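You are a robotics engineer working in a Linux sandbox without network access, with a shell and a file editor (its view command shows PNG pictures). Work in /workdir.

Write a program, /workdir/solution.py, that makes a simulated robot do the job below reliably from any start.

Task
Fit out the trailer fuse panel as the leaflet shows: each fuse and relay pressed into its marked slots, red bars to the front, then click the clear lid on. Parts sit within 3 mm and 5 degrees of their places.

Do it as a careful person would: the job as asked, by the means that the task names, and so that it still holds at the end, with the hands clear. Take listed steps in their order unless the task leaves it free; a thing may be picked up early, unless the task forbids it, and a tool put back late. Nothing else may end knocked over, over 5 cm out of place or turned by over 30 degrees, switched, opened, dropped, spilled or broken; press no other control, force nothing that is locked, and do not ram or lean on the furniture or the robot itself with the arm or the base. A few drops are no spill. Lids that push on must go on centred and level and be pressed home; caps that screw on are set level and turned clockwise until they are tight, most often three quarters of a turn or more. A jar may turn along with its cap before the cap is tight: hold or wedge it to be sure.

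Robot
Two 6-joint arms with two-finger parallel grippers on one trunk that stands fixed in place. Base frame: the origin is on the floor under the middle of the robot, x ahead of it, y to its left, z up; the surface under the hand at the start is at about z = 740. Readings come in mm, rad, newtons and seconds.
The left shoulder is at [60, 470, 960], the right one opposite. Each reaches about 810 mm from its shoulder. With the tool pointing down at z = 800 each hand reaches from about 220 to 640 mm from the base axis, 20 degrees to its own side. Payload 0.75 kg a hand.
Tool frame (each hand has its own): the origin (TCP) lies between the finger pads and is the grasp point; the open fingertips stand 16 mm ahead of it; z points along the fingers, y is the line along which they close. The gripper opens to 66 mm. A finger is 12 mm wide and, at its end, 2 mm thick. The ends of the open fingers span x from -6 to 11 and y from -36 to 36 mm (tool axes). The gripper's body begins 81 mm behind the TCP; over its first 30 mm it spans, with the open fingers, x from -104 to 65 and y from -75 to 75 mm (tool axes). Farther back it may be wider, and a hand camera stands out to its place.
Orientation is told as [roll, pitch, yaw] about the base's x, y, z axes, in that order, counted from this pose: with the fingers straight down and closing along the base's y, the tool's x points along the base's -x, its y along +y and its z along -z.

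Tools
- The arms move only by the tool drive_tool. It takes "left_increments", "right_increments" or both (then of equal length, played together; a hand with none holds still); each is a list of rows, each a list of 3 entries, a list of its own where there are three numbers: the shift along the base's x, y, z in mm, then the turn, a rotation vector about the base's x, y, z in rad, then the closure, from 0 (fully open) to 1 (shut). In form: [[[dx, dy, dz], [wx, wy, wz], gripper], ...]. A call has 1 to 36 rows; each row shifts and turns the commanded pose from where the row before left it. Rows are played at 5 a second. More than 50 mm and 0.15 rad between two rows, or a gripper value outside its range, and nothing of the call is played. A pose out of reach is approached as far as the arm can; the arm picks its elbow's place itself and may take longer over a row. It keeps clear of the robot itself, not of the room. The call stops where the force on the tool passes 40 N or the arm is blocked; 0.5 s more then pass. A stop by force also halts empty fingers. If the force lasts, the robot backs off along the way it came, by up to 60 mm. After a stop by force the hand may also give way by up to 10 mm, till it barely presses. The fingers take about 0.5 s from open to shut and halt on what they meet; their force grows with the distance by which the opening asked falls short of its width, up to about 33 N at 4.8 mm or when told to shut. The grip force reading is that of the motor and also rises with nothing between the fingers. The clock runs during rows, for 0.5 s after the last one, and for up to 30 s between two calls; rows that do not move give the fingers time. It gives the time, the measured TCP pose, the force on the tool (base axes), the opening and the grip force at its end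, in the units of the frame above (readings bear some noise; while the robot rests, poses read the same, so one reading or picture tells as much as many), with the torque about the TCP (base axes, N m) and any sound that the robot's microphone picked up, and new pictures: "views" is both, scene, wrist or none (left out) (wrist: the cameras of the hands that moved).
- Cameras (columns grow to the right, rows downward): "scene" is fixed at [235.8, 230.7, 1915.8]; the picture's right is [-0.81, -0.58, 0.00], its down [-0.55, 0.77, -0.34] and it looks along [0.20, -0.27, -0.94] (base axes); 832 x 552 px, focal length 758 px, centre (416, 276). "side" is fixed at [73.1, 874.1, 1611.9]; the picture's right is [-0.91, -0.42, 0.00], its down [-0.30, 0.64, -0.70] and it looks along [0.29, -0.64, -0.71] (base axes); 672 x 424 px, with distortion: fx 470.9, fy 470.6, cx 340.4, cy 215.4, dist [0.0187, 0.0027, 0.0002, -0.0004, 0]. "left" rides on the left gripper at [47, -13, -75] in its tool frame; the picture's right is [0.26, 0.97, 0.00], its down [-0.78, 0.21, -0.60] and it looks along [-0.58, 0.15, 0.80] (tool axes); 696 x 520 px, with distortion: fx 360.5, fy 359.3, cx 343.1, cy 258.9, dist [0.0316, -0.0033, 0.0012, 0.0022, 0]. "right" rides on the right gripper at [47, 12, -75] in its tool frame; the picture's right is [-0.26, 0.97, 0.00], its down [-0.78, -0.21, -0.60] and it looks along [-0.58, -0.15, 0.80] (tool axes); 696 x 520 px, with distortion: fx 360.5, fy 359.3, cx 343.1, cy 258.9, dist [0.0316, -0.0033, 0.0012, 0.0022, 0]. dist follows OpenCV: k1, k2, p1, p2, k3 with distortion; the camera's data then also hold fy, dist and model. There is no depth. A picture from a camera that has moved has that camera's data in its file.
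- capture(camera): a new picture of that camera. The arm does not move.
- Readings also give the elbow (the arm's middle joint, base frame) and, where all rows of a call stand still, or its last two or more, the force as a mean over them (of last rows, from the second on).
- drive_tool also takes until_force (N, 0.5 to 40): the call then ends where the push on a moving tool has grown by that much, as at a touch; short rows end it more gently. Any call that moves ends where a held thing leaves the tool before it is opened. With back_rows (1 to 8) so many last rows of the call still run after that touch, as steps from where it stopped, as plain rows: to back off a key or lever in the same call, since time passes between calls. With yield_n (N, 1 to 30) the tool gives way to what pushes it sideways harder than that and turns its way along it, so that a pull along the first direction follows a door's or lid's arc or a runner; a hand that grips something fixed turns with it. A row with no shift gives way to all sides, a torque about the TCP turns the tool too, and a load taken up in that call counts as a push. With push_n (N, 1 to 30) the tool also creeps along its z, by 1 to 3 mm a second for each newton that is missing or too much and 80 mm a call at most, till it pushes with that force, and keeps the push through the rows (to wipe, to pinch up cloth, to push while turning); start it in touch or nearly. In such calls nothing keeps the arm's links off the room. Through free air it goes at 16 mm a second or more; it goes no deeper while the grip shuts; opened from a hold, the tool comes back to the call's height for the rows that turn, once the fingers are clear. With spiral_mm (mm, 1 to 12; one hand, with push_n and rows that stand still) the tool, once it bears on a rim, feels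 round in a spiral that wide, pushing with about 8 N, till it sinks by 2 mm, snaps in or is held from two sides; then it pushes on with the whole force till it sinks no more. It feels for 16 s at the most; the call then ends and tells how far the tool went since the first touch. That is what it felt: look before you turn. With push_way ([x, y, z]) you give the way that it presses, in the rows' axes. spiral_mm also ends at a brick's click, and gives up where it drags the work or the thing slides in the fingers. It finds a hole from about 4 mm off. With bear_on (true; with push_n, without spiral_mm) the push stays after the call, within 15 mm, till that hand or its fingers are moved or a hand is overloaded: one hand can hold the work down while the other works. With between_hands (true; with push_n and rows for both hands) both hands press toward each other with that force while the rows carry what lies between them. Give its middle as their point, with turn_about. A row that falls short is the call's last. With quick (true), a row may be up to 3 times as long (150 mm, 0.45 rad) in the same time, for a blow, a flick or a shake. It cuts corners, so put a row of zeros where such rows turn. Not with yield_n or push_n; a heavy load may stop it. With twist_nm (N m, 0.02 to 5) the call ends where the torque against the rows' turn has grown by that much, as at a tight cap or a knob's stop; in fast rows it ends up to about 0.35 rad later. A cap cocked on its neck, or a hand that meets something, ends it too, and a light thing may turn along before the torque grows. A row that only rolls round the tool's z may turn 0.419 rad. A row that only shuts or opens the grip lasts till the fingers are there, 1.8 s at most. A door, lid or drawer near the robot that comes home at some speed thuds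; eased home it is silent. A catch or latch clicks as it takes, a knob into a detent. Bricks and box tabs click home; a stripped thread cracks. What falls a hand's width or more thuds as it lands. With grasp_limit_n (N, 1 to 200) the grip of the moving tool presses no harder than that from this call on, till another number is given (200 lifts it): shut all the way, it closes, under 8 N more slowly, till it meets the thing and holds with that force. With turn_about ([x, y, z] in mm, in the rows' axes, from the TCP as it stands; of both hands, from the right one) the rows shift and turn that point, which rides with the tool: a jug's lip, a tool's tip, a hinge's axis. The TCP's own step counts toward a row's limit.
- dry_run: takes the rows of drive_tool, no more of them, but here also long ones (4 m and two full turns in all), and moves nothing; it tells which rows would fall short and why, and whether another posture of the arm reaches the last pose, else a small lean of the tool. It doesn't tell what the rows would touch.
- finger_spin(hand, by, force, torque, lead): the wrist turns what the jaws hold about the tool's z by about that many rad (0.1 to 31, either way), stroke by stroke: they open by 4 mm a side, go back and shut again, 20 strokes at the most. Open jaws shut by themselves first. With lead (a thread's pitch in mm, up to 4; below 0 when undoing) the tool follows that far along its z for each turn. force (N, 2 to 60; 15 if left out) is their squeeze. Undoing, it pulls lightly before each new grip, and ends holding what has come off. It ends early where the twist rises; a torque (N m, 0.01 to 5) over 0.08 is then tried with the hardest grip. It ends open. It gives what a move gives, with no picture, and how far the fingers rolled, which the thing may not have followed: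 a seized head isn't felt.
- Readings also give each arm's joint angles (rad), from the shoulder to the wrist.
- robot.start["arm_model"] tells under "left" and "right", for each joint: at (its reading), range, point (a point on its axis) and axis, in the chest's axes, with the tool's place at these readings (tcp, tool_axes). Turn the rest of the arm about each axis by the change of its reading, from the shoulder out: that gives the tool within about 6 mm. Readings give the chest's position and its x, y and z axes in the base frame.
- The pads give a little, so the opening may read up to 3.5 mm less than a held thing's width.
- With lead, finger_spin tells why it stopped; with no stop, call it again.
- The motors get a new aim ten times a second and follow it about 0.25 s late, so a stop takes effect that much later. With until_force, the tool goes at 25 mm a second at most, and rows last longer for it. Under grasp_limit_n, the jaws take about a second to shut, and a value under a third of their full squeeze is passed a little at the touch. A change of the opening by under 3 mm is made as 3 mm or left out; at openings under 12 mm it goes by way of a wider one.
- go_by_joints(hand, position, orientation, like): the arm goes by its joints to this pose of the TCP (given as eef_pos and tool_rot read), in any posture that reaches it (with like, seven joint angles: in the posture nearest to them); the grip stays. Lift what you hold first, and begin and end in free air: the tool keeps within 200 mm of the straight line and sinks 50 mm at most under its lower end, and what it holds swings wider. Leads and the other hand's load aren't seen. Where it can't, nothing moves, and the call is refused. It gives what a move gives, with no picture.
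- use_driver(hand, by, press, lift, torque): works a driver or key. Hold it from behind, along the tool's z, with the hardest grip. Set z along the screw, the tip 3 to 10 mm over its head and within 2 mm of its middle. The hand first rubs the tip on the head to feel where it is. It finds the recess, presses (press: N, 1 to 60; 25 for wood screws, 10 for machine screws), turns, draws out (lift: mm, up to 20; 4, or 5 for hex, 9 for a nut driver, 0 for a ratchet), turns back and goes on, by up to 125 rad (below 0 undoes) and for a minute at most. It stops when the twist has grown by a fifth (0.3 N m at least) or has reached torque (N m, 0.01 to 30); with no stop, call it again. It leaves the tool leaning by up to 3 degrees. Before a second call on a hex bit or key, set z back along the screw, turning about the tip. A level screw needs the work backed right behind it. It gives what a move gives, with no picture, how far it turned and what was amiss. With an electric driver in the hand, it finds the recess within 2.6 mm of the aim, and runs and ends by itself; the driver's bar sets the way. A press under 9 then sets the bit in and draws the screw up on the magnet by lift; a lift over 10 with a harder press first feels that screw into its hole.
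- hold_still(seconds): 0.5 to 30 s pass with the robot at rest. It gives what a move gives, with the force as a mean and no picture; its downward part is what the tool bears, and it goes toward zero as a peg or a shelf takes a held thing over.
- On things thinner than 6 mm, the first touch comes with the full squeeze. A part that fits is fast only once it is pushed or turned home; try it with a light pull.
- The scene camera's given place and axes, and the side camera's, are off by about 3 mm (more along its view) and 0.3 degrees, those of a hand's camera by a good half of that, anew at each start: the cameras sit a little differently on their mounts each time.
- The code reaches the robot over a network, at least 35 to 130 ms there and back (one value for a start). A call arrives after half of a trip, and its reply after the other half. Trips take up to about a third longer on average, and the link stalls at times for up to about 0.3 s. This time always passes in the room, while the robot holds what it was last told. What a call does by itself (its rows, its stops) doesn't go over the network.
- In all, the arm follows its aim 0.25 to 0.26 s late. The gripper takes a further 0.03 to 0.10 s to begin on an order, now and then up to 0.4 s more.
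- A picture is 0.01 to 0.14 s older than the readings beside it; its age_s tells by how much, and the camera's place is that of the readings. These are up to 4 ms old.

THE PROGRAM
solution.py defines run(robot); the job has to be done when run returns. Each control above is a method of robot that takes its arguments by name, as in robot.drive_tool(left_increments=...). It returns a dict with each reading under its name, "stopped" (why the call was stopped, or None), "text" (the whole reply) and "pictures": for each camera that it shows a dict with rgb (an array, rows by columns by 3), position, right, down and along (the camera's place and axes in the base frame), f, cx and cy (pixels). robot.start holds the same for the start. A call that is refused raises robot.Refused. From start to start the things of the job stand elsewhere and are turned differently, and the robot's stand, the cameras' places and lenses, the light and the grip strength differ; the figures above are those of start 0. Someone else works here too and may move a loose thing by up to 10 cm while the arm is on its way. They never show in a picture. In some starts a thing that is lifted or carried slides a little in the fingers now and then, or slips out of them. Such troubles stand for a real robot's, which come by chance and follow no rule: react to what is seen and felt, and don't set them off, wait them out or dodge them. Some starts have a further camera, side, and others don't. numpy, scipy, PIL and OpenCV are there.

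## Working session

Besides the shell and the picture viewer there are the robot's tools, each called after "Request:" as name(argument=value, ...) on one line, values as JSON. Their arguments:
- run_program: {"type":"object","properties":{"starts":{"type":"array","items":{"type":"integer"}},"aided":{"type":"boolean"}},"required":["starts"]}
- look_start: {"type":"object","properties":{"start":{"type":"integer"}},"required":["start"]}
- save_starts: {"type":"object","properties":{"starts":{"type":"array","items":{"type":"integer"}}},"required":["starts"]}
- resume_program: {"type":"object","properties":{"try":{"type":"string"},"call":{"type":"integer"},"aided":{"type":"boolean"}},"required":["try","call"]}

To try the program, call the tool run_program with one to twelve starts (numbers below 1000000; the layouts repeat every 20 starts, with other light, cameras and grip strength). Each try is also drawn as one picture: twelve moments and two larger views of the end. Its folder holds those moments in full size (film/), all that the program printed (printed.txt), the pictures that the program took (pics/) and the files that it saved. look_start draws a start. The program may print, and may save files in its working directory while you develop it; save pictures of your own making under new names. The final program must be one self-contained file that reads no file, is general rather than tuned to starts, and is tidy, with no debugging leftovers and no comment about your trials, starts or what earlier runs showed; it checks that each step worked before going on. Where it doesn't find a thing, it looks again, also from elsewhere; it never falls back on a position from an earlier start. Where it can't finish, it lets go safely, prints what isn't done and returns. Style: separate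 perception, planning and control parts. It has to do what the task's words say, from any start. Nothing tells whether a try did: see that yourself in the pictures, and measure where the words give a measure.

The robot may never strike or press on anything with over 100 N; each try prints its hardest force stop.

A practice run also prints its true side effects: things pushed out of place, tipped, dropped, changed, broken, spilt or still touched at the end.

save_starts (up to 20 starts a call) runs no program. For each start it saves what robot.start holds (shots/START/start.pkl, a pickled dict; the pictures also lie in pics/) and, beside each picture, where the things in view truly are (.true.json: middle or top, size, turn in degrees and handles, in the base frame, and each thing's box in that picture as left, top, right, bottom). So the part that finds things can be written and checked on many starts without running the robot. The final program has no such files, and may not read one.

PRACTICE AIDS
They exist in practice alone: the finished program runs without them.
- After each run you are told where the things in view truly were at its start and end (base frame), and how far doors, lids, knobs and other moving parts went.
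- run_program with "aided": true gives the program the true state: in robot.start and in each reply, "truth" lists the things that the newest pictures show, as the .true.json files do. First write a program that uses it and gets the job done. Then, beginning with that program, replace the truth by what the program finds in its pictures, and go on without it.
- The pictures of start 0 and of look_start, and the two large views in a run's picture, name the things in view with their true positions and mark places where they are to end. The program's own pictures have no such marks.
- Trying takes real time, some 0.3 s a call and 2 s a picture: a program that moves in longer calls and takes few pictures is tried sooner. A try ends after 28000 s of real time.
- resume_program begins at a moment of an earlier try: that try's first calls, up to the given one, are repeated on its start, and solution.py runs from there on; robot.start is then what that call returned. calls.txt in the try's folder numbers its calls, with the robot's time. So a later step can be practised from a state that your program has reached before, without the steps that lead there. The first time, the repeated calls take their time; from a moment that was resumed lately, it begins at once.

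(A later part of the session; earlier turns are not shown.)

```bash
cd /workdir; mkdir -p dev view; cat > dev/mont.py <<'E'
import pickle, numpy as np, cv2, json
for k in range(5):
    ims=[]
    for s in range(4*k,4*k+4):
        d=pickle.load(open(f'shots/{s}/start.pkl','rb'))
        im=d['pictures']['scene']['rgb'][:,:,::-1].copy()
        im=cv2.resize(im,(832,552)) if im.shape[:2]!=(552,832) else im
        cv2.putText(im,str(s),(10,30),0,1,(0,255,255),2)
        ims.append(im)
    cv2.imwrite(f'view/m{k}.png',np.vstack([np.hstack(ims[:2]),np.hstack(ims[2:])]))
for s in range(20):
    d=pickle.load(open(f'shots/{s}/start.pkl','rb'))
    p=d['pictures']['scene']
    print(s,list(d['pictures']),p['rgb'].shape,p['position'],p['along'],p['f'],p.get('dist'),d['left_eef_pos'],d['right_eef_pos'],d['chest position'], d['arm_model']['left']['point'][1])
    t=json.load(open(f'shots/{s}/pics/000_scene.true.json'))
    for th in t['things']:
        print('    ',th['name'],th['centre'],th['size'],th['yaw'],th['foot_top_z'])
E
python3 dev/mont.py
```

```text
0 ['scene', 'right', 'left', 'side'] (552, 832, 3) [ 235.8  230.7 1915.8] [ 0.1952 -0.2745 -0.9416] 758.3 None [334.9, 707.4, 1063.7] [363.5, -205.2, 1016.6] [-0.1, 0.1, 960.1] [60.0, 470.0, 0.0]
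     plug-in relay [510.0, -196.0, 767.0] [28.0, 28.0, 37.0] -7.0 [749.0, 786.0]
     plug-in relay [574.0, -203.0, 767.0] [28.0, 28.0, 37.0] -97.0 [749.0, 786.0]
     plug-in relay [447.0, -188.0, 767.0] [28.0, 28.0, 37.0] 173.0 [749.0, 786.0]
     maxi fuse [610.0, 147.0, 765.0] [29.0, 9.0, 34.0] -101.0 [747.0, 782.0]
     maxi fuse [519.0, 166.0, 765.0] [29.0, 9.0, 34.0] -101.0 [747.0, 782.0]
     maxi fuse [655.0, 138.0, 765.0] [29.0, 9.0, 34.0] -101.0 [747.0, 782.0]
     maxi fuse [565.0, 157.0, 765.0] [29.0, 9.0, 34.0] -101.0 [747.0, 782.0]
     clear panel lid [407.0, -9.0, 770.0] [168.0, 96.0, 60.0] -86.0 [740.0, 800.0]
     wooden relay block [510.0, -196.0, 750.0] [60.0, 190.0, 20.0] -97.0 [740.0, 760.0]
     socket holder [560.0, 670.0, 753.0] [320.0, 124.0, 27.0] -90.0 [740.0, 767.0]
     banded short socket [470.0, 450.0, 759.0] [23.0, 23.0, 38.0] -135.0 [740.0, 778.0]
1 ['scene', 'right', 'left', 'side'] (552, 832, 3) [  59.  -193.9 1699.5] [ 0.3175  0.1523 -0.936 ] 653.5 None [347.5, 59.5, 955.6] [380.8, -350.2, 1042.7] [0.0, -0.1, 960.0] [60.0, 470.0, 0.0]
     plug-in relay [423.0, -262.0, 767.0] [28.0, 28.0, 37.0] -1.0 [749.0, 786.0]
     plug-in relay [487.0, -263.0, 767.0] [28.0, 28.0, 37.0] -91.0 [749.0, 786.0]
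     plug-in relay [359.0, -261.0, 767.0] [28.0, 28.0, 37.0] 179.0 [749.0, 786.0]
     maxi fuse [373.0, 85.0, 765.0] [29.0, 9.0, 34.0] -79.0 [747.0, 782.0]
     maxi fuse [283.0, 68.0, 765.0] [29.0, 9.0, 34.0] -79.0 [747.0, 782.0]
     maxi fuse [418.0, 94.0, 765.0] [29.0, 9.0, 34.0] -79.0 [747.0, 782.0]
     maxi fuse [328.0, 76.0, 765.0] [29.0, 9.0, 34.0] -79.0 [747.0, 782.0]
     clear panel lid [321.0, -119.0, 770.0] [168.0, 96.0, 60.0] -106.0 [740.0, 800.0]
     wooden fuse block [351.0, 81.0, 750.0] [60.0, 190.0, 20.0] -79.0 [740.0, 760.0]
     wooden relay block [423.0, -262.0, 750.0] [60.0, 190.0, 20.0] -91.0 [740.0, 760.0]
     banded short socket [360.0, 335.0, 759.0] [23.0, 23.0, 38.0] -61.0 [740.0, 778.0]
     banded short socket [435.0, 330.0, 759.0] [25.0, 25.0, 38.0] -77.0 [740.0, 778.0]
     banded deep socket [520.0, 330.0, 778.0] [25.0, 25.0, 77.0] -109.0 [740.0, 817.0]
     banded short socket [370.0, 400.0, 759.0] [23.0, 23.0, 38.0] -135.0 [740.0, 778.0]
     banded short socket [445.0, 395.0, 759.0] [32.0, 32.0, 38.0] -93.0 [740.0, 778.0]
     banded deep socket [530.0, 400.0, 778.0] [30.0, 30.0, 77.0] -125.0 [740.0, 817.0]
2 ['scene', 'right', 'left', 'side'] (552, 832, 3) [ 391.8  111.3 1725.3] [-0.1725 -0.1485 -0.9738] 525.2 None [282.5, 61.2, 1057.2] [352.0, -224.9, 1072.0] [0.2, -0.0, 959.8] [60.0, 470.0, 0.0]
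     plug-in relay [326.0, -279.0, 767.0] [28.0, 28.0, 37.0] -18.0 [749.0, 786.0]
     plug-in relay [387.0, -299.0, 767.0] [28.0, 28.0, 37.0] -108.0 [749.0, 786.0]
     plug-in relay [265.0, -260.0, 767.0] [28.0, 28.0, 37.0] 162.0 [749.0, 786.0]
     maxi fuse [409.0, 164.0, 765.0] [29.0, 9.0, 34.0] -83.0 [747.0, 782.0]
     maxi fuse [318.0, 153.0, 765.0] [29.0, 9.0, 34.0] -83.0 [747.0, 782.0]
     maxi fuse [455.0, 170.0, 765.0] [29.0, 9.0, 34.0] -83.0 [747.0, 782.0]
     maxi fuse [363.0, 159.0, 765.0] [29.0, 9.0, 34.0] -83.0 [747.0, 782.0]
     clear panel lid [271.0, -74.0, 770.0] [168.0, 96.0, 60.0] -93.0 [740.0, 800.0]
     wooden relay block [326.0, -279.0, 750.0] [60.0, 190.0, 20.0] -108.0 [740.0, 760.0]
     wooden fuse block [386.0, 162.0, 750.0] [60.0, 190.0, 20.0] -83.0 [740.0, 760.0]
     fuse panel leaflet [606.0, 24.0, 873.0] [420.0, 193.0, 265.0] -91.0 [740.0, 1005.0]
     banded short socket [310.0, 335.0, 759.0] [23.0, 23.0, 38.0] -61.0 [740.0, 778.0]
     banded short socket [385.0, 330.0, 759.0] [25.0, 25.0, 38.0] -77.0 [740.0, 778.0]
     banded deep socket [470.0, 330.0, 778.0] [25.0, 25.0, 77.0] -109.0 [740.0, 817.0]
3 ['scene', 'right', 'left', 'side'] (552, 832, 3) [ 461.4  102.4 1746. ] [-0.0525 -0.1159 -0.9919] 719.1 None [333.1, 118.0, 1012.0] [264.6, -115.1, 1073.8] [0.0, 0.0, 959.8] [60.0, 470.0, 0.0]
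     plug-in relay [440.0, -211.0, 767.0] [28.0, 28.0, 37.0] -13.0 [749.0, 786.0]
     plug-in relay [503.0, -225.0, 767.0] [28.0, 28.0, 37.0] -103.0 [749.0, 786.0]
     plug-in relay [378.0, -197.0, 767.0] [28.0, 28.0, 37.0] 167.0 [749.0, 786.0]
     maxi fuse [466.0, 222.0, 765.0] [29.0, 9.0, 34.0] -61.0 [747.0, 782.0]
     maxi fuse [385.0, 178.0, 765.0] [29.0, 9.0, 34.0] -61.0 [747.0, 782.0]
     maxi fuse [507.0, 244.0, 765.0] [29.0, 9.0, 34.0] -61.0 [747.0, 782.0]
     maxi fuse [426.0, 200.0, 765.0] [29.0, 9.0, 34.0] -61.0 [747.0, 782.0]
     clear panel lid [297.0, 2.0, 770.0] [168.0, 96.0, 60.0] -99.0 [740.0, 800.0]
     wooden fuse block [446.0, 211.0, 750.0] [60.0, 190.0, 20.0] -61.0 [740.0, 760.0]
     banded short socket [360.0, 385.0, 759.0] [23.0, 23.0, 38.0] -61.0 [740.0, 778.0]
     wooden relay block [440.0, -211.0, 750.0] [60.0, 190.0, 20.0] -103.0 [740.0, 760.0]
     banded short socket [435.0, 380.0, 759.0] [25.0, 25.0, 38.0] -77.0 [740.0, 778.0]
     banded deep socket [520.0, 380.0, 778.0] [25.0, 25.0, 77.0] -109.0 [740.0, 817.0]
     banded short socket [370.0, 450.0, 759.0] [23.0, 23.0, 38.0] -135.0 [740.0, 778.0]
     banded short socket [445.0, 445.0, 759.0] [32.0, 32.0, 38.0] -93.0 [740.0, 778.0]
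     fuse panel leaflet [682.0, -89.0, 873.0] [420.0, 193.0, 265.0] -83.0 [740.0, 1005.0]
4 ['scene', 'right', 'left', 'side'] (552, 832, 3) [ 498.1 -104.  2121. ] [-0.1088  0.0479 -0.9929] 758.3 None [269.6, 104.6, 1069.1] [326.1, -134.2, 995.6] [0.1, 0.0, 959.9] [60.0, 470.0, 0.0]
     plug-in relay [370.0, -179.0, 767.0] [28.0, 28.0, 37.0] -19.0 [749.0, 786.0]
     plug-in relay [431.0, -199.0, 767.0] [28.0, 28.0, 37.0] -109.0 [749.0, 786.0]
     plug-in relay [310.0, -158.0, 767.0] [28.0, 28.0, 37.0] 161.0 [749.0, 786.0]
     maxi fuse [435.0, 228.0, 765.0] [29.0, 9.0, 34.0] -51.0 [747.0, 782.0]
     maxi fuse [364.0, 171.0, 765.0] [29.0, 9.0, 34.0] -51.0 [747.0, 782.0]
     maxi fuse [471.0, 257.0, 765.0] [29.0, 9.0, 34.0] -51.0 [747.0, 782.0]
     maxi fuse [400.0, 199.0, 765.0] [29.0, 9.0, 34.0] -51.0 [747.0, 782.0]
     clear panel lid [292.0, 3.0, 770.0] [168.0, 96.0, 60.0] -90.0 [740.0, 800.0]
     wooden relay block [370.0, -179.0, 750.0] [60.0, 190.0, 20.0] -109.0 [740.0, 760.0]
     wooden fuse block [417.0, 214.0, 750.0] [60.0, 190.0, 20.0] -51.0 [740.0, 760.0]
     fuse panel leaflet [673.0, -107.0, 873.0] [420.0, 193.0, 265.0] -81.0 [740.0, 1005.0]
5 ['scene', 'right', 'left', 'side'] (552, 832, 3) [ 396.8   22.1 1719.7] [-0.1287 -0.2214 -0.9667] 664.9 None [286.8, -23.5, 954.3] [345.8, -415.8, 1056.9] [-0.0, 0.1, 960.0] [60.0, 470.0, 0.0]
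     plug-in relay [355.0, -372.0, 767.0] [28.0, 28.0, 37.0] -16.0 [749.0, 786.0]
     plug-in relay [416.0, -390.0, 767.0] [28.0, 28.0, 37.0] -106.0 [749.0, 786.0]
     plug-in relay [293.0, -355.0, 767.0] [28.0, 28.0, 37.0] 164.0 [749.0, 786.0]
     maxi fuse [405.0, 14.0, 765.0] [29.0, 9.0, 34.0] -102.0 [747.0, 782.0]
     maxi fuse [315.0, 33.0, 765.0] [29.0, 9.0, 34.0] -102.0 [747.0, 782.0]
     maxi fuse [450.0, 5.0, 765.0] [29.0, 9.0, 34.0] -102.0 [747.0, 782.0]
     maxi fuse [360.0, 24.0, 765.0] [29.0, 9.0, 34.0] -102.0 [747.0, 782.0]
     clear panel lid [309.0, -186.0, 770.0] [168.0, 96.0, 60.0] 99.0 [740.0, 800.0]
     wooden fuse block [383.0, 19.0, 750.0] [60.0, 190.0, 20.0] -102.0 [740.0, 760.0]
     wooden relay block [355.0, -372.0, 750.0] [60.0, 190.0, 20.0] -106.0 [740.0, 760.0]
     banded short socket [360.0, 235.0, 759.0] [23.0, 23.0, 38.0] -61.0 [740.0, 778.0]
     banded short socket [435.0, 230.0, 759.0] [25.0, 25.0, 38.0] -77.0 [740.0, 778.0]
     banded deep socket [520.0, 230.0, 778.0] [25.0, 25.0, 77.0] -109.0 [740.0, 817.0]
     banded short socket [370.0, 300.0, 759.0] [23.0, 23.0, 38.0] -135.0 [740.0, 778.0]
     banded short socket [445.0, 295.0, 759.0] [32.0, 32.0, 38.0] -93.0 [740.0, 778.0]
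     banded deep socket [530.0, 300.0, 778.0] [30.0, 30.0, 77.0] -125.0 [740.0, 817.0]
6 ['scene', 'right', 'left', 'side'] (552, 832, 3) [ 491.3 -220.3 2092.1] [-0.0866  0.1976 -0.9765] 758.3 None [326.2, 136.5, 988.9] [357.3, -217.1, 1036.9] [0.0, -0.0, 960.0] [60.0, 470.0, 0.0]
     plug-in relay [450.0, -248.0, 767.0] [28.0, 28.0, 37.0] 15.0 [749.0, 786.0]
     plug-in relay [512.0, -231.0, 767.0] [28.0, 28.0, 37.0] -75.0 [749.0, 786.0]
     plug-in relay [388.0, -265.0, 767.0] [28.0, 28.0, 37.0] -165.0 [749.0, 786.0]
     maxi fuse [478.0, 153.0, 765.0] [29.0, 9.0, 34.0] -92.0 [747.0, 782.0]
     maxi fuse [386.0, 156.0, 765.0] [29.0, 9.0, 34.0] -92.0 [747.0, 782.0]
     maxi fuse [524.0, 152.0, 765.0] [29.0, 9.0, 34.0] -92.0 [747.0, 782.0]
     maxi fuse [432.0, 154.0, 765.0] [29.0, 9.0, 34.0] -92.0 [747.0, 782.0]
     clear panel lid [354.0, 16.0, 770.0] [168.0, 96.0, 60.0] -85.0 [740.0, 800.0]
     wooden fuse block [455.0, 154.0, 750.0] [60.0, 190.0, 20.0] -92.0 [740.0, 760.0]
     wooden relay block [450.0, -248.0, 750.0] [60.0, 190.0, 20.0] -75.0 [740.0, 760.0]
     banded short socket [410.0, 385.0, 759.0] [23.0, 23.0, 38.0] -61.0 [740.0, 778.0]
     banded short socket [485.0, 380.0, 759.0] [25.0, 25.0, 38.0] -77.0 [740.0, 778.0]
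     banded short socket [420.0, 450.0, 759.0] [23.0, 23.0, 38.0] -135.0 [740.0, 778.0]
     banded deep socket [570.0, 380.0, 778.0] [25.0, 25.0, 77.0] -109.0 [740.0, 817.0]
     banded short socket [495.0, 445.0, 759.0] [32.0, 32.0, 38.0] -93.0 [740.0, 778.0]
7 ['scene', 'right', 'left', 'side'] (552, 832, 3) [  98.5 -236.3 1740.7] [ 0.1764  0.2281 -0.9575] 519.3 None [274.6, 91.7, 1061.6] [370.6, -192.0, 1021.5] [0.1, -0.1, 960.0] [60.0, 470.0, 0.0]
     plug-in relay [313.0, -245.0, 767.0] [28.0, 28.0, 37.0] 23.0 [749.0, 786.0]
     plug-in relay [372.0, -220.0, 767.0] [28.0, 28.0, 37.0] -67.0 [749.0, 786.0]
     plug-in relay [254.0, -270.0, 767.0] [28.0, 28.0, 37.0] -157.0 [749.0, 786.0]
     maxi fuse [442.0, 161.0, 765.0] [29.0, 9.0, 34.0] -71.0 [747.0, 782.0]
     maxi fuse [355.0, 131.0, 765.0] [29.0, 9.0, 34.0] -71.0 [747.0, 782.0]
     maxi fuse [486.0, 176.0, 765.0] [29.0, 9.0, 34.0] -71.0 [747.0, 782.0]
     maxi fuse [399.0, 146.0, 765.0] [29.0, 9.0, 34.0] -71.0 [747.0, 782.0]
     clear panel lid [266.0, -20.0, 770.0] [168.0, 96.0, 60.0] -89.0 [740.0, 800.0]
     wooden relay block [313.0, -245.0, 750.0] [60.0, 190.0, 20.0] -67.0 [740.0, 760.0]
     wooden fuse block [421.0, 154.0, 750.0] [60.0, 190.0, 20.0] -71.0 [740.0, 760.0]
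     banded short socket [310.0, 385.0, 759.0] [23.0, 23.0, 38.0] -61.0 [740.0, 778.0]
     fuse panel leaflet [648.0, 81.0, 873.0] [420.0, 193.0, 265.0] -91.0 [740.0, 1005.0]
     banded short socket [385.0, 380.0, 759.0] [25.0, 25.0, 38.0] -77.0 [740.0, 778.0]
8 ['scene', 'right', 'left', 'side'] (552, 832, 3) [  99.  -110.6 1733.5] [ 0.2227  0.0821 -0.9714] 606.5 None [350.9, 35.3, 998.9] [344.1, -238.3, 1081.4] [-0.1, 0.1, 960.0] [60.0, 470.0, 0.0]
     plug-in relay [371.0, -329.0, 767.0] [28.0, 28.0, 37.0] -34.0 [749.0, 786.0]
     plug-in relay [424.0, -365.0, 767.0] [28.0, 28.0, 37.0] -124.0 [749.0, 786.0]
     plug-in relay [319.0, -293.0, 767.0] [28.0, 28.0, 37.0] 146.0 [749.0, 786.0]
     maxi fuse [393.0, 98.0, 765.0] [29.0, 9.0, 34.0] -118.0 [747.0, 782.0]
     maxi fuse [312.0, 141.0, 765.0] [29.0, 9.0, 34.0] -118.0 [747.0, 782.0]
     maxi fuse [433.0, 76.0, 765.0] [29.0, 9.0, 34.0] -118.0 [747.0, 782.0]
     maxi fuse [352.0, 119.0, 765.0] [29.0, 9.0, 34.0] -118.0 [747.0, 782.0]
     clear panel lid [249.0, -67.0, 770.0] [168.0, 96.0, 60.0] -93.0 [740.0, 800.0]
     wooden fuse block [373.0, 109.0, 750.0] [60.0, 190.0, 20.0] -118.0 [740.0, 760.0]
     banded short socket [385.0, 280.0, 759.0] [25.0, 25.0, 38.0] -77.0 [740.0, 778.0]
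     wooden relay block [371.0, -329.0, 750.0] [60.0, 190.0, 20.0] -124.0 [740.0, 760.0]
     banded short socket [310.0, 285.0, 759.0] [23.0, 23.0, 38.0] -61.0 [740.0, 778.0]
     banded deep socket [470.0, 280.0, 778.0] [25.0, 25.0, 77.0] -109.0 [740.0, 817.0]
     fuse panel leaflet [657.0, -80.0, 873.0] [420.0, 193.0, 265.0] -96.0 [740.0, 1005.0]
     banded short socket [395.0, 345.0, 759.0] [32.0, 32.0, 38.0] -93.0 [740.0, 778.0]
     banded short socket [320.0, 350.0, 759.0] [23.0, 23.0, 38.0] -135.0 [740.0, 778.0]
9 ['scene', 'right', 'left', 'side'] (552, 832, 3) [ -76.2  161.5 2012.7] [ 0.3364 -0.1276 -0.933 ] 758.3 None [377.6, 177.4, 1004.2] [325.8, -135.2, 1050.0] [-0.0, -0.0, 959.9] [60.0, 470.0, 0.0]
     plug-in relay [372.0, -160.0, 767.0] [28.0, 28.0, 37.0] 8.0 [749.0, 786.0]
     plug-in relay [436.0, -151.0, 767.0] [28.0, 28.0, 37.0] -82.0 [749.0, 786.0]
     plug-in relay [309.0, -169.0, 767.0] [28.0, 28.0, 37.0] -172.0 [749.0, 786.0]
     maxi fuse [437.0, 242.0, 765.0] [29.0, 9.0, 34.0] -78.0 [747.0, 782.0]
     maxi fuse [348.0, 223.0, 765.0] [29.0, 9.0, 34.0] -78.0 [747.0, 782.0]
     maxi fuse [482.0, 252.0, 765.0] [29.0, 9.0, 34.0] -78.0 [747.0, 782.0]
     maxi fuse [392.0, 232.0, 765.0] [29.0, 9.0, 34.0] -78.0 [747.0, 782.0]
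     clear panel lid [300.0, -6.0, 770.0] [168.0, 96.0, 60.0] -90.0 [740.0, 800.0]
     wooden fuse block [415.0, 237.0, 750.0] [60.0, 190.0, 20.0] -78.0 [740.0, 760.0]
     wooden relay block [372.0, -160.0, 750.0] [60.0, 190.0, 20.0] -82.0 [740.0, 760.0]
     fuse panel leaflet [683.0, 128.0, 873.0] [420.0, 193.0, 265.0] -84.0 [740.0, 1005.0]
     banded short socket [360.0, 435.0, 759.0] [23.0, 23.0, 38.0] -61.0 [740.0, 778.0]
     banded short socket [435.0, 430.0, 759.0] [25.0, 25.0, 38.0] -77.0 [740.0, 778.0]
     banded deep socket [520.0, 430.0, 778.0] [25.0, 25.0, 77.0] -109.0 [740.0, 817.0]
     banded short socket [370.0, 500.0, 759.0] [23.0, 23.0, 38.0] -135.0 [740.0, 778.0]
     banded short socket [445.0, 495.0, 759.0] [32.0, 32.0, 38.0] -93.0 [740.0, 778.0]
10 ['scene', 'right', 'left', 'side'] (552, 832, 3) [ 639.2  -46.9 1676.9] [-0.3593 -0.0585 -0.9314] 694.9 None [343.2, 85.2, 981.8] [367.1, -311.4, 1072.1] [0.0, 0.1, 960.2] [60.0, 470.0, 0.0]
     plug-in relay [444.0, -297.0, 767.0] [28.0, 28.0, 37.0] 22.0 [749.0, 786.0]
     plug-in relay [504.0, -273.0, 767.0] [28.0, 28.0, 37.0] -68.0 [749.0, 786.0]
     plug-in relay [385.0, -320.0, 767.0] [28.0, 28.0, 37.0] -158.0 [749.0, 786.0]
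     maxi fuse [467.0, 120.0, 765.0] [29.0, 9.0, 34.0] -100.0 [747.0, 782.0]
     maxi fuse [376.0, 135.0, 765.0] [29.0, 9.0, 34.0] -100.0 [747.0, 782.0]
     maxi fuse [512.0, 112.0, 765.0] [29.0, 9.0, 34.0] -100.0 [747.0, 782.0]
     maxi fuse [421.0, 127.0, 765.0] [29.0, 9.0, 34.0] -100.0 [747.0, 782.0]
     clear panel lid [310.0, -66.0, 770.0] [168.0, 96.0, 60.0] 72.0 [740.0, 800.0]
     wooden fuse block [444.0, 124.0, 750.0] [60.0, 190.0, 20.0] -100.0 [740.0, 760.0]
     wooden relay block [444.0, -297.0, 750.0] [60.0, 190.0, 20.0] -68.0 [740.0, 760.0]
     banded short socket [360.0, 335.0, 759.0] [23.0, 23.0, 38.0] -61.0 [740.0, 778.0]
     banded short socket [435.0, 330.0, 759.0] [25.0, 25.0, 38.0] -77.0 [740.0, 778.0]
     banded deep socket [520.0, 330.0, 778.0] [25.0, 25.0, 77.0] -109.0 [740.0, 817.0]
     banded short socket [370.0, 400.0, 759.0] [23.0, 23.0, 38.0] -135.0 [740.0, 778.0]
     fuse panel leaflet [682.0, -74.0, 873.0] [420.0, 193.0, 265.0] -82.0 [740.0, 1005.0]
     banded short socket [445.0, 395.0, 759.0] [32.0, 32.0, 38.0] -93.0 [740.0, 778.0]
11 ['scene', 'right', 'left', 'side'] (552, 832, 3) [ -52.6 -233.5 2011.5] [ 0.2829  0.137  -0.9493] 758.3 None [348.3, 52.2, 955.4] [366.6, -360.4, 1022.8] [0.1, 0.1, 959.8] [60.0, 470.0, 0.0]
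     plug-in relay [382.0, -309.0, 767.0] [28.0, 28.0, 37.0] -2.0 [749.0, 786.0]
     plug-in relay [446.0, -311.0, 767.0] [28.0, 28.0, 37.0] -92.0 [749.0, 786.0]
     plug-in relay [318.0, -307.0, 767.0] [28.0, 28.0, 37.0] 178.0 [749.0, 786.0]
     maxi fuse [389.0, 96.0, 765.0] [29.0, 9.0, 34.0] -93.0 [747.0, 782.0]
     maxi fuse [297.0, 101.0, 765.0] [29.0, 9.0, 34.0] -93.0 [747.0, 782.0]
     maxi fuse [435.0, 94.0, 765.0] [29.0, 9.0, 34.0] -93.0 [747.0, 782.0]
     maxi fuse [343.0, 99.0, 765.0] [29.0, 9.0, 34.0] -93.0 [747.0, 782.0]
     clear panel lid [245.0, -113.0, 770.0] [168.0, 96.0, 60.0] 87.0 [740.0, 800.0]
     wooden fuse block [366.0, 97.0, 750.0] [60.0, 190.0, 20.0] -93.0 [740.0, 760.0]
     wooden relay block [382.0, -309.0, 750.0] [60.0, 190.0, 20.0] -92.0 [740.0, 760.0]
     banded short socket [385.0, 330.0, 759.0] [25.0, 25.0, 38.0] -77.0 [740.0, 778.0]
     fuse panel leaflet [658.0, -54.0, 873.0] [420.0, 193.0, 265.0] -84.0 [740.0, 1005.0]
     banded short socket [310.0, 335.0, 759.0] [23.0, 23.0, 38.0] -61.0 [740.0, 778.0]
     banded deep socket [470.0, 330.0, 778.0] [25.0, 25.0, 77.0] -109.0 [740.0, 817.0]
     banded short socket [395.0, 395.0, 759.0] [32.0, 32.0, 38.0] -93.0 [740.0, 778.0]
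     banded short socket [320.0, 400.0, 759.0] [23.0, 23.0, 38.0] -135.0 [740.0, 778.0]
12 ['scene', 'right', 'left', 'side'] (552, 832, 3) [ 197.3   88.3 1726.9] [ 0.0727 -0.1114 -0.9911] 583.5 None [281.2, 69.4, 1078.4] [373.6, -184.8, 1016.3] [0.1, 0.1, 959.9] [60.0, 470.0, 0.0]
     plug-in relay [384.0, -253.0, 767.0] [28.0, 28.0, 37.0] 23.0 [749.0, 786.0]
     plug-in relay [443.0, -227.0, 767.0] [28.0, 28.0, 37.0] -67.0 [749.0, 786.0]
     plug-in relay [325.0, -278.0, 767.0] [28.0, 28.0, 37.0] -157.0 [749.0, 786.0]
     maxi fuse [374.0, 188.0, 765.0] [29.0, 9.0, 34.0] -95.0 [747.0, 782.0]
     maxi fuse [283.0, 196.0, 765.0] [29.0, 9.0, 34.0] -95.0 [747.0, 782.0]
     maxi fuse [420.0, 184.0, 765.0] [29.0, 9.0, 34.0] -95.0 [747.0, 782.0]
     maxi fuse [328.0, 192.0, 765.0] [29.0, 9.0, 34.0] -95.0 [747.0, 782.0]
     clear panel lid [317.0, -27.0, 770.0] [168.0, 96.0, 60.0] -89.0 [740.0, 800.0]
     wooden relay block [384.0, -253.0, 750.0] [60.0, 190.0, 20.0] -67.0 [740.0, 760.0]
     wooden fuse block [351.0, 190.0, 750.0] [60.0, 190.0, 20.0] -95.0 [740.0, 760.0]
     fuse panel leaflet [678.0, 22.0, 873.0] [420.0, 193.0, 265.0] -87.0 [740.0, 1005.0]
13 ['scene', 'right', 'left', 'side'] (552, 832, 3) [ 106.4 -373.9 1690.9] [ 0.2213  0.2202 -0.95  ] 646.3 None [351.9, 18.2, 954.0] [497.8, -469.7, 944.3] [0.1, -0.1, 960.0] [60.0, 470.0, 0.0]
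     plug-in relay [338.0, -406.0, 767.0] [28.0, 28.0, 37.0] -24.0 [749.0, 786.0]
     plug-in relay [397.0, -432.0, 767.0] [28.0, 28.0, 37.0] -114.0 [749.0, 786.0]
     plug-in relay [280.0, -380.0, 767.0] [28.0, 28.0, 37.0] 156.0 [749.0, 786.0]
     maxi fuse [500.0, 27.0, 765.0] [29.0, 9.0, 34.0] -89.0 [747.0, 782.0]
     maxi fuse [408.0, 25.0, 765.0] [29.0, 9.0, 34.0] -89.0 [747.0, 782.0]
     maxi fuse [546.0, 28.0, 765.0] [29.0, 9.0, 34.0] -89.0 [747.0, 782.0]
     maxi fuse [454.0, 26.0, 765.0] [29.0, 9.0, 34.0] -89.0 [747.0, 782.0]
     clear panel lid [249.0, -212.0, 770.0] [168.0, 96.0, 60.0] -106.0 [740.0, 800.0]
     wooden fuse block [477.0, 27.0, 750.0] [60.0, 190.0, 20.0] -89.0 [740.0, 760.0]
     wooden relay block [338.0, -406.0, 750.0] [60.0, 190.0, 20.0] -114.0 [740.0, 760.0]
     fuse panel leaflet [658.0, -259.0, 873.0] [420.0, 193.0, 265.0] -105.0 [740.0, 1005.0]
     banded short socket [385.0, 230.0, 759.0] [25.0, 25.0, 38.0] -77.0 [740.0, 778.0]
     banded short socket [310.0, 235.0, 759.0] [23.0, 23.0, 38.0] -61.0 [740.0, 778.0]
     banded deep socket [470.0, 230.0, 778.0] [25.0, 25.0, 77.0] -109.0 [740.0, 817.0]
     banded short socket [395.0, 295.0, 759.0] [32.0, 32.0, 38.0] -93.0 [740.0, 778.0]
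     banded short socket [320.0, 300.0, 759.0] [23.0, 23.0, 38.0] -135.0 [740.0, 778.0]
14 ['scene', 'right', 'left', 'side'] (552, 832, 3) [ 264.7  -95.6 1705.4] [ 0.1267 -0.0993 -0.987 ] 586.4 None [349.7, 39.3, 954.6] [302.9, -289.1, 1088.3] [-0.1, 0.2, 959.9] [60.0, 470.0, 0.0]
     plug-in relay [472.0, -384.0, 767.0] [28.0, 28.0, 37.0] -9.0 [749.0, 786.0]
     plug-in relay [535.0, -395.0, 767.0] [28.0, 28.0, 37.0] -99.0 [749.0, 786.0]
     plug-in relay [409.0, -374.0, 767.0] [28.0, 28.0, 37.0] 171.0 [749.0, 786.0]
     maxi fuse [517.0, 14.0, 765.0] [29.0, 9.0, 34.0] -108.0 [747.0, 782.0]
     maxi fuse [429.0, 42.0, 765.0] [29.0, 9.0, 34.0] -108.0 [747.0, 782.0]
     maxi fuse [561.0, 0.0, 765.0] [29.0, 9.0, 34.0] -108.0 [747.0, 782.0]
     maxi fuse [473.0, 28.0, 765.0] [29.0, 9.0, 34.0] -108.0 [747.0, 782.0]
     clear panel lid [360.0, -214.0, 770.0] [168.0, 96.0, 60.0] -76.0 [740.0, 800.0]
     wooden fuse block [495.0, 21.0, 750.0] [60.0, 190.0, 20.0] -108.0 [740.0, 760.0]
     banded short socket [410.0, 235.0, 759.0] [23.0, 23.0, 38.0] -61.0 [740.0, 778.0]
     banded short socket [485.0, 230.0, 759.0] [25.0, 25.0, 38.0] -77.0 [740.0, 778.0]
     banded short socket [420.0, 300.0, 759.0] [23.0, 23.0, 38.0] -135.0 [740.0, 778.0]
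     banded deep socket [570.0, 230.0, 778.0] [25.0, 25.0, 77.0] -109.0 [740.0, 817.0]
     banded short socket [495.0, 295.0, 759.0] [32.0, 32.0, 38.0] -93.0 [740.0, 778.0]
     banded deep socket [580.0, 300.0, 778.0] [30.0, 30.0, 77.0] -125.0 [740.0, 817.0]
     wooden relay block [472.0, -384.0, 750.0] [60.0, 190.0, 20.0] -99.0 [740.0, 760.0]
15 ['scene', 'right', 'left', 'side'] (552, 832, 3) [ 111.4  -97.8 1728.9] [ 0.1986  0.0732 -0.9774] 535.7 None [330.8, 124.1, 1012.4] [348.4, -231.2, 1042.5] [-0.0, -0.0, 959.9] [60.0, 470.0, 0.0]
     plug-in relay [341.0, -218.0, 767.0] [28.0, 28.0, 37.0] -4.0 [749.0, 786.0]
     plug-in relay [405.0, -223.0, 767.0] [28.0, 28.0, 37.0] -94.0 [749.0, 786.0]
     plug-in relay [277.0, -214.0, 767.0] [28.0, 28.0, 37.0] 176.0 [749.0, 786.0]
     maxi fuse [386.0, 184.0, 765.0] [29.0, 9.0, 34.0] -64.0 [747.0, 782.0]
     maxi fuse [303.0, 144.0, 765.0] [29.0, 9.0, 34.0] -64.0 [747.0, 782.0]
     maxi fuse [427.0, 205.0, 765.0] [29.0, 9.0, 34.0] -64.0 [747.0, 782.0]
     maxi fuse [345.0, 164.0, 765.0] [29.0, 9.0, 34.0] -64.0 [747.0, 782.0]
     clear panel lid [304.0, -26.0, 770.0] [168.0, 96.0, 60.0] -99.0 [740.0, 800.0]
     wooden fuse block [365.0, 174.0, 750.0] [60.0, 190.0, 20.0] -64.0 [740.0, 760.0]
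     wooden relay block [341.0, -218.0, 750.0] [60.0, 190.0, 20.0] -94.0 [740.0, 760.0]
     banded short socket [360.0, 385.0, 759.0] [23.0, 23.0, 38.0] -61.0 [740.0, 778.0]
     banded short socket [435.0, 380.0, 759.0] [25.0, 25.0, 38.0] -77.0 [740.0, 778.0]
     fuse panel leaflet [683.0, 81.0, 873.0] [420.0, 193.0, 265.0] -81.0 [740.0, 1005.0]
     banded deep socket [520.0, 380.0, 778.0] [25.0, 25.0, 77.0] -109.0 [740.0, 817.0]
     banded short socket [370.0, 450.0, 759.0] [23.0, 23.0, 38.0] -135.0 [740.0, 778.0]
     banded short socket [445.0, 445.0, 759.0] [32.0, 32.0, 38.0] -93.0 [740.0, 778.0]
16 ['scene', 'right', 'left', 'side'] (552, 832, 3) [ 597.7  223.8 1713.6] [-0.3345 -0.1629 -0.9282] 604.0 None [270.3, 104.3, 1064.8] [263.4, -117.8, 1064.0] [0.1, -0.1, 960.0] [60.0, 470.0, 0.0]
     plug-in relay [402.0, -210.0, 767.0] [28.0, 28.0, 37.0] 22.0 [749.0, 786.0]
     plug-in relay [461.0, -187.0, 767.0] [28.0, 28.0, 37.0] -68.0 [749.0, 786.0]
     plug-in relay [342.0, -234.0, 767.0] [28.0, 28.0, 37.0] -158.0 [749.0, 786.0]
     maxi fuse [395.0, 270.0, 765.0] [29.0, 9.0, 34.0] -85.0 [747.0, 782.0]
     maxi fuse [303.0, 262.0, 765.0] [29.0, 9.0, 34.0] -85.0 [747.0, 782.0]
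     maxi fuse [440.0, 274.0, 765.0] [29.0, 9.0, 34.0] -85.0 [747.0, 782.0]
     maxi fuse [349.0, 266.0, 765.0] [29.0, 9.0, 34.0] -85.0 [747.0, 782.0]
     clear panel lid [265.0, -9.0, 770.0] [168.0, 96.0, 60.0] -72.0 [740.0, 800.0]
     wooden relay block [402.0, -210.0, 750.0] [60.0, 190.0, 20.0] -68.0 [740.0, 760.0]
     wooden fuse block [372.0, 268.0, 750.0] [60.0, 190.0, 20.0] -85.0 [740.0, 760.0]
17 ['scene', 'right', 'left', 'side'] (552, 832, 3) [ 143.3 -430.5 2033. ] [ 0.2454  0.2939 -0.9238] 758.3 None [348.0, 62.1, 1012.5] [366.7, -199.2, 999.7] [-0.0, 0.0, 960.0] [60.0, 470.0, 0.0]
     plug-in relay [439.0, -304.0, 767.0] [28.0, 28.0, 37.0] -12.0 [749.0, 786.0]
     plug-in relay [502.0, -318.0, 767.0] [28.0, 28.0, 37.0] -102.0 [749.0, 786.0]
     plug-in relay [377.0, -291.0, 767.0] [28.0, 28.0, 37.0] 168.0 [749.0, 786.0]
     maxi fuse [531.0, 180.0, 765.0] [29.0, 9.0, 34.0] -56.0 [747.0, 782.0]
     maxi fuse [456.0, 128.0, 765.0] [29.0, 9.0, 34.0] -56.0 [747.0, 782.0]
     maxi fuse [569.0, 206.0, 765.0] [29.0, 9.0, 34.0] -56.0 [747.0, 782.0]
     maxi fuse [494.0, 154.0, 765.0] [29.0, 9.0, 34.0] -56.0 [747.0, 782.0]
     clear panel lid [355.0, -84.0, 770.0] [168.0, 96.0, 60.0] 94.0 [740.0, 800.0]
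     wooden relay block [439.0, -304.0, 750.0] [60.0, 190.0, 20.0] -102.0 [740.0, 760.0]
     wooden fuse block [512.0, 167.0, 750.0] [60.0, 190.0, 20.0] -56.0 [740.0, 760.0]
     banded short socket [410.0, 335.0, 759.0] [23.0, 23.0, 38.0] -61.0 [740.0, 778.0]
     banded short socket [485.0, 330.0, 759.0] [25.0, 25.0, 38.0] -77.0 [740.0, 778.0]
     banded deep socket [570.0, 330.0, 778.0] [25.0, 25.0, 77.0] -109.0 [740.0, 817.0]
     fuse panel leaflet [761.0, -83.0, 873.0] [420.0, 193.0, 265.0] -81.0 [740.0, 1005.0]
     banded short socket [420.0, 400.0, 759.0] [23.0, 23.0, 38.0] -135.0 [740.0, 778.0]
18 ['scene', 'right', 'left', 'side'] (552, 832, 3) [ 263.1  279.  1694.3] [ 0.1105 -0.2943 -0.9493] 641.6 None [334.8, 113.3, 1008.4] [267.2, -110.1, 1067.0] [-0.0, -0.0, 960.1] [60.0, 470.0, 0.0]
     plug-in relay [396.0, -235.0, 767.0] [28.0, 28.0, 37.0] -15.0 [749.0, 786.0]
     plug-in relay [458.0, -252.0, 767.0] [28.0, 28.0, 37.0] -105.0 [749.0, 786.0]
     plug-in relay [334.0, -218.0, 767.0] [28.0, 28.0, 37.0] 165.0 [749.0, 786.0]
     maxi fuse [443.0, 204.0, 765.0] [29.0, 9.0, 34.0] -85.0 [747.0, 782.0]
     maxi fuse [352.0, 195.0, 765.0] [29.0, 9.0, 34.0] -85.0 [747.0, 782.0]
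     maxi fuse [489.0, 208.0, 765.0] [29.0, 9.0, 34.0] -85.0 [747.0, 782.0]
     maxi fuse [398.0, 199.0, 765.0] [29.0, 9.0, 34.0] -85.0 [747.0, 782.0]
     clear panel lid [344.0, 13.0, 770.0] [168.0, 96.0, 60.0] -84.0 [740.0, 800.0]
     wooden fuse block [421.0, 201.0, 750.0] [60.0, 190.0, 20.0] -85.0 [740.0, 760.0]
     wooden relay block [396.0, -235.0, 750.0] [60.0, 190.0, 20.0] -105.0 [740.0, 760.0]
     banded short socket [410.0, 385.0, 759.0] [23.0, 23.0, 38.0] -61.0 [740.0, 778.0]
     banded short socket [485.0, 380.0, 759.0] [25.0, 25.0, 38.0] -77.0 [740.0, 778.0]
     banded deep socket [570.0, 380.0, 778.0] [25.0, 25.0, 77.0] -109.0 [740.0, 817.0]
     banded short socket [420.0, 450.0, 759.0] [23.0, 23.0, 38.0] -135.0 [740.0, 778.0]
     banded short socket [495.0, 445.0, 759.0] [32.0, 32.0, 38.0] -93.0 [740.0, 778.0]
19 ['scene', 'right', 'left', 'side'] (552, 832, 3) [ 239.2 -208.2 1723.3] [ 0.1248  0.1515 -0.9806] 631.2 None [336.6, 107.1, 1024.4] [263.4, -119.9, 1069.1] [0.1, -0.0, 959.8] [60.0, 470.0, 0.0]
     plug-in relay [403.0, -194.0, 767.0] [28.0, 28.0, 37.0] -9.0 [749.0, 786.0]
     plug-in relay [466.0, -205.0, 767.0] [28.0, 28.0, 37.0] -99.0 [749.0, 786.0]
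     plug-in relay [340.0, -184.0, 767.0] [28.0, 28.0, 37.0] 171.0 [749.0, 786.0]
     maxi fuse [427.0, 151.0, 765.0] [29.0, 9.0, 34.0] -74.0 [747.0, 782.0]
     maxi fuse [338.0, 125.0, 765.0] [29.0, 9.0, 34.0] -74.0 [747.0, 782.0]
     maxi fuse [471.0, 163.0, 765.0] [29.0, 9.0, 34.0] -74.0 [747.0, 782.0]
     maxi fuse [383.0, 138.0, 765.0] [29.0, 9.0, 34.0] -74.0 [747.0, 782.0]
     clear panel lid [373.0, -42.0, 770.0] [168.0, 96.0, 60.0] -81.0 [740.0, 800.0]
     wooden fuse block [405.0, 144.0, 750.0] [60.0, 190.0, 20.0] -74.0 [740.0, 760.0]
     wooden relay block [403.0, -194.0, 750.0] [60.0, 190.0, 20.0] -99.0 [740.0, 760.0]
     banded short socket [410.0, 385.0, 759.0] [23.0, 23.0, 38.0] -61.0 [740.0, 778.0]
     banded short socket [485.0, 380.0, 759.0] [25.0, 25.0, 38.0] -77.0 [740.0, 778.0]
     banded deep socket [570.0, 380.0, 778.0] [25.0, 25.0, 77.0] -109.0 [740.0, 817.0]
     banded short socket [420.0, 450.0, 759.0] [23.0, 23.0, 38.0] -135.0 [740.0, 778.0]
```

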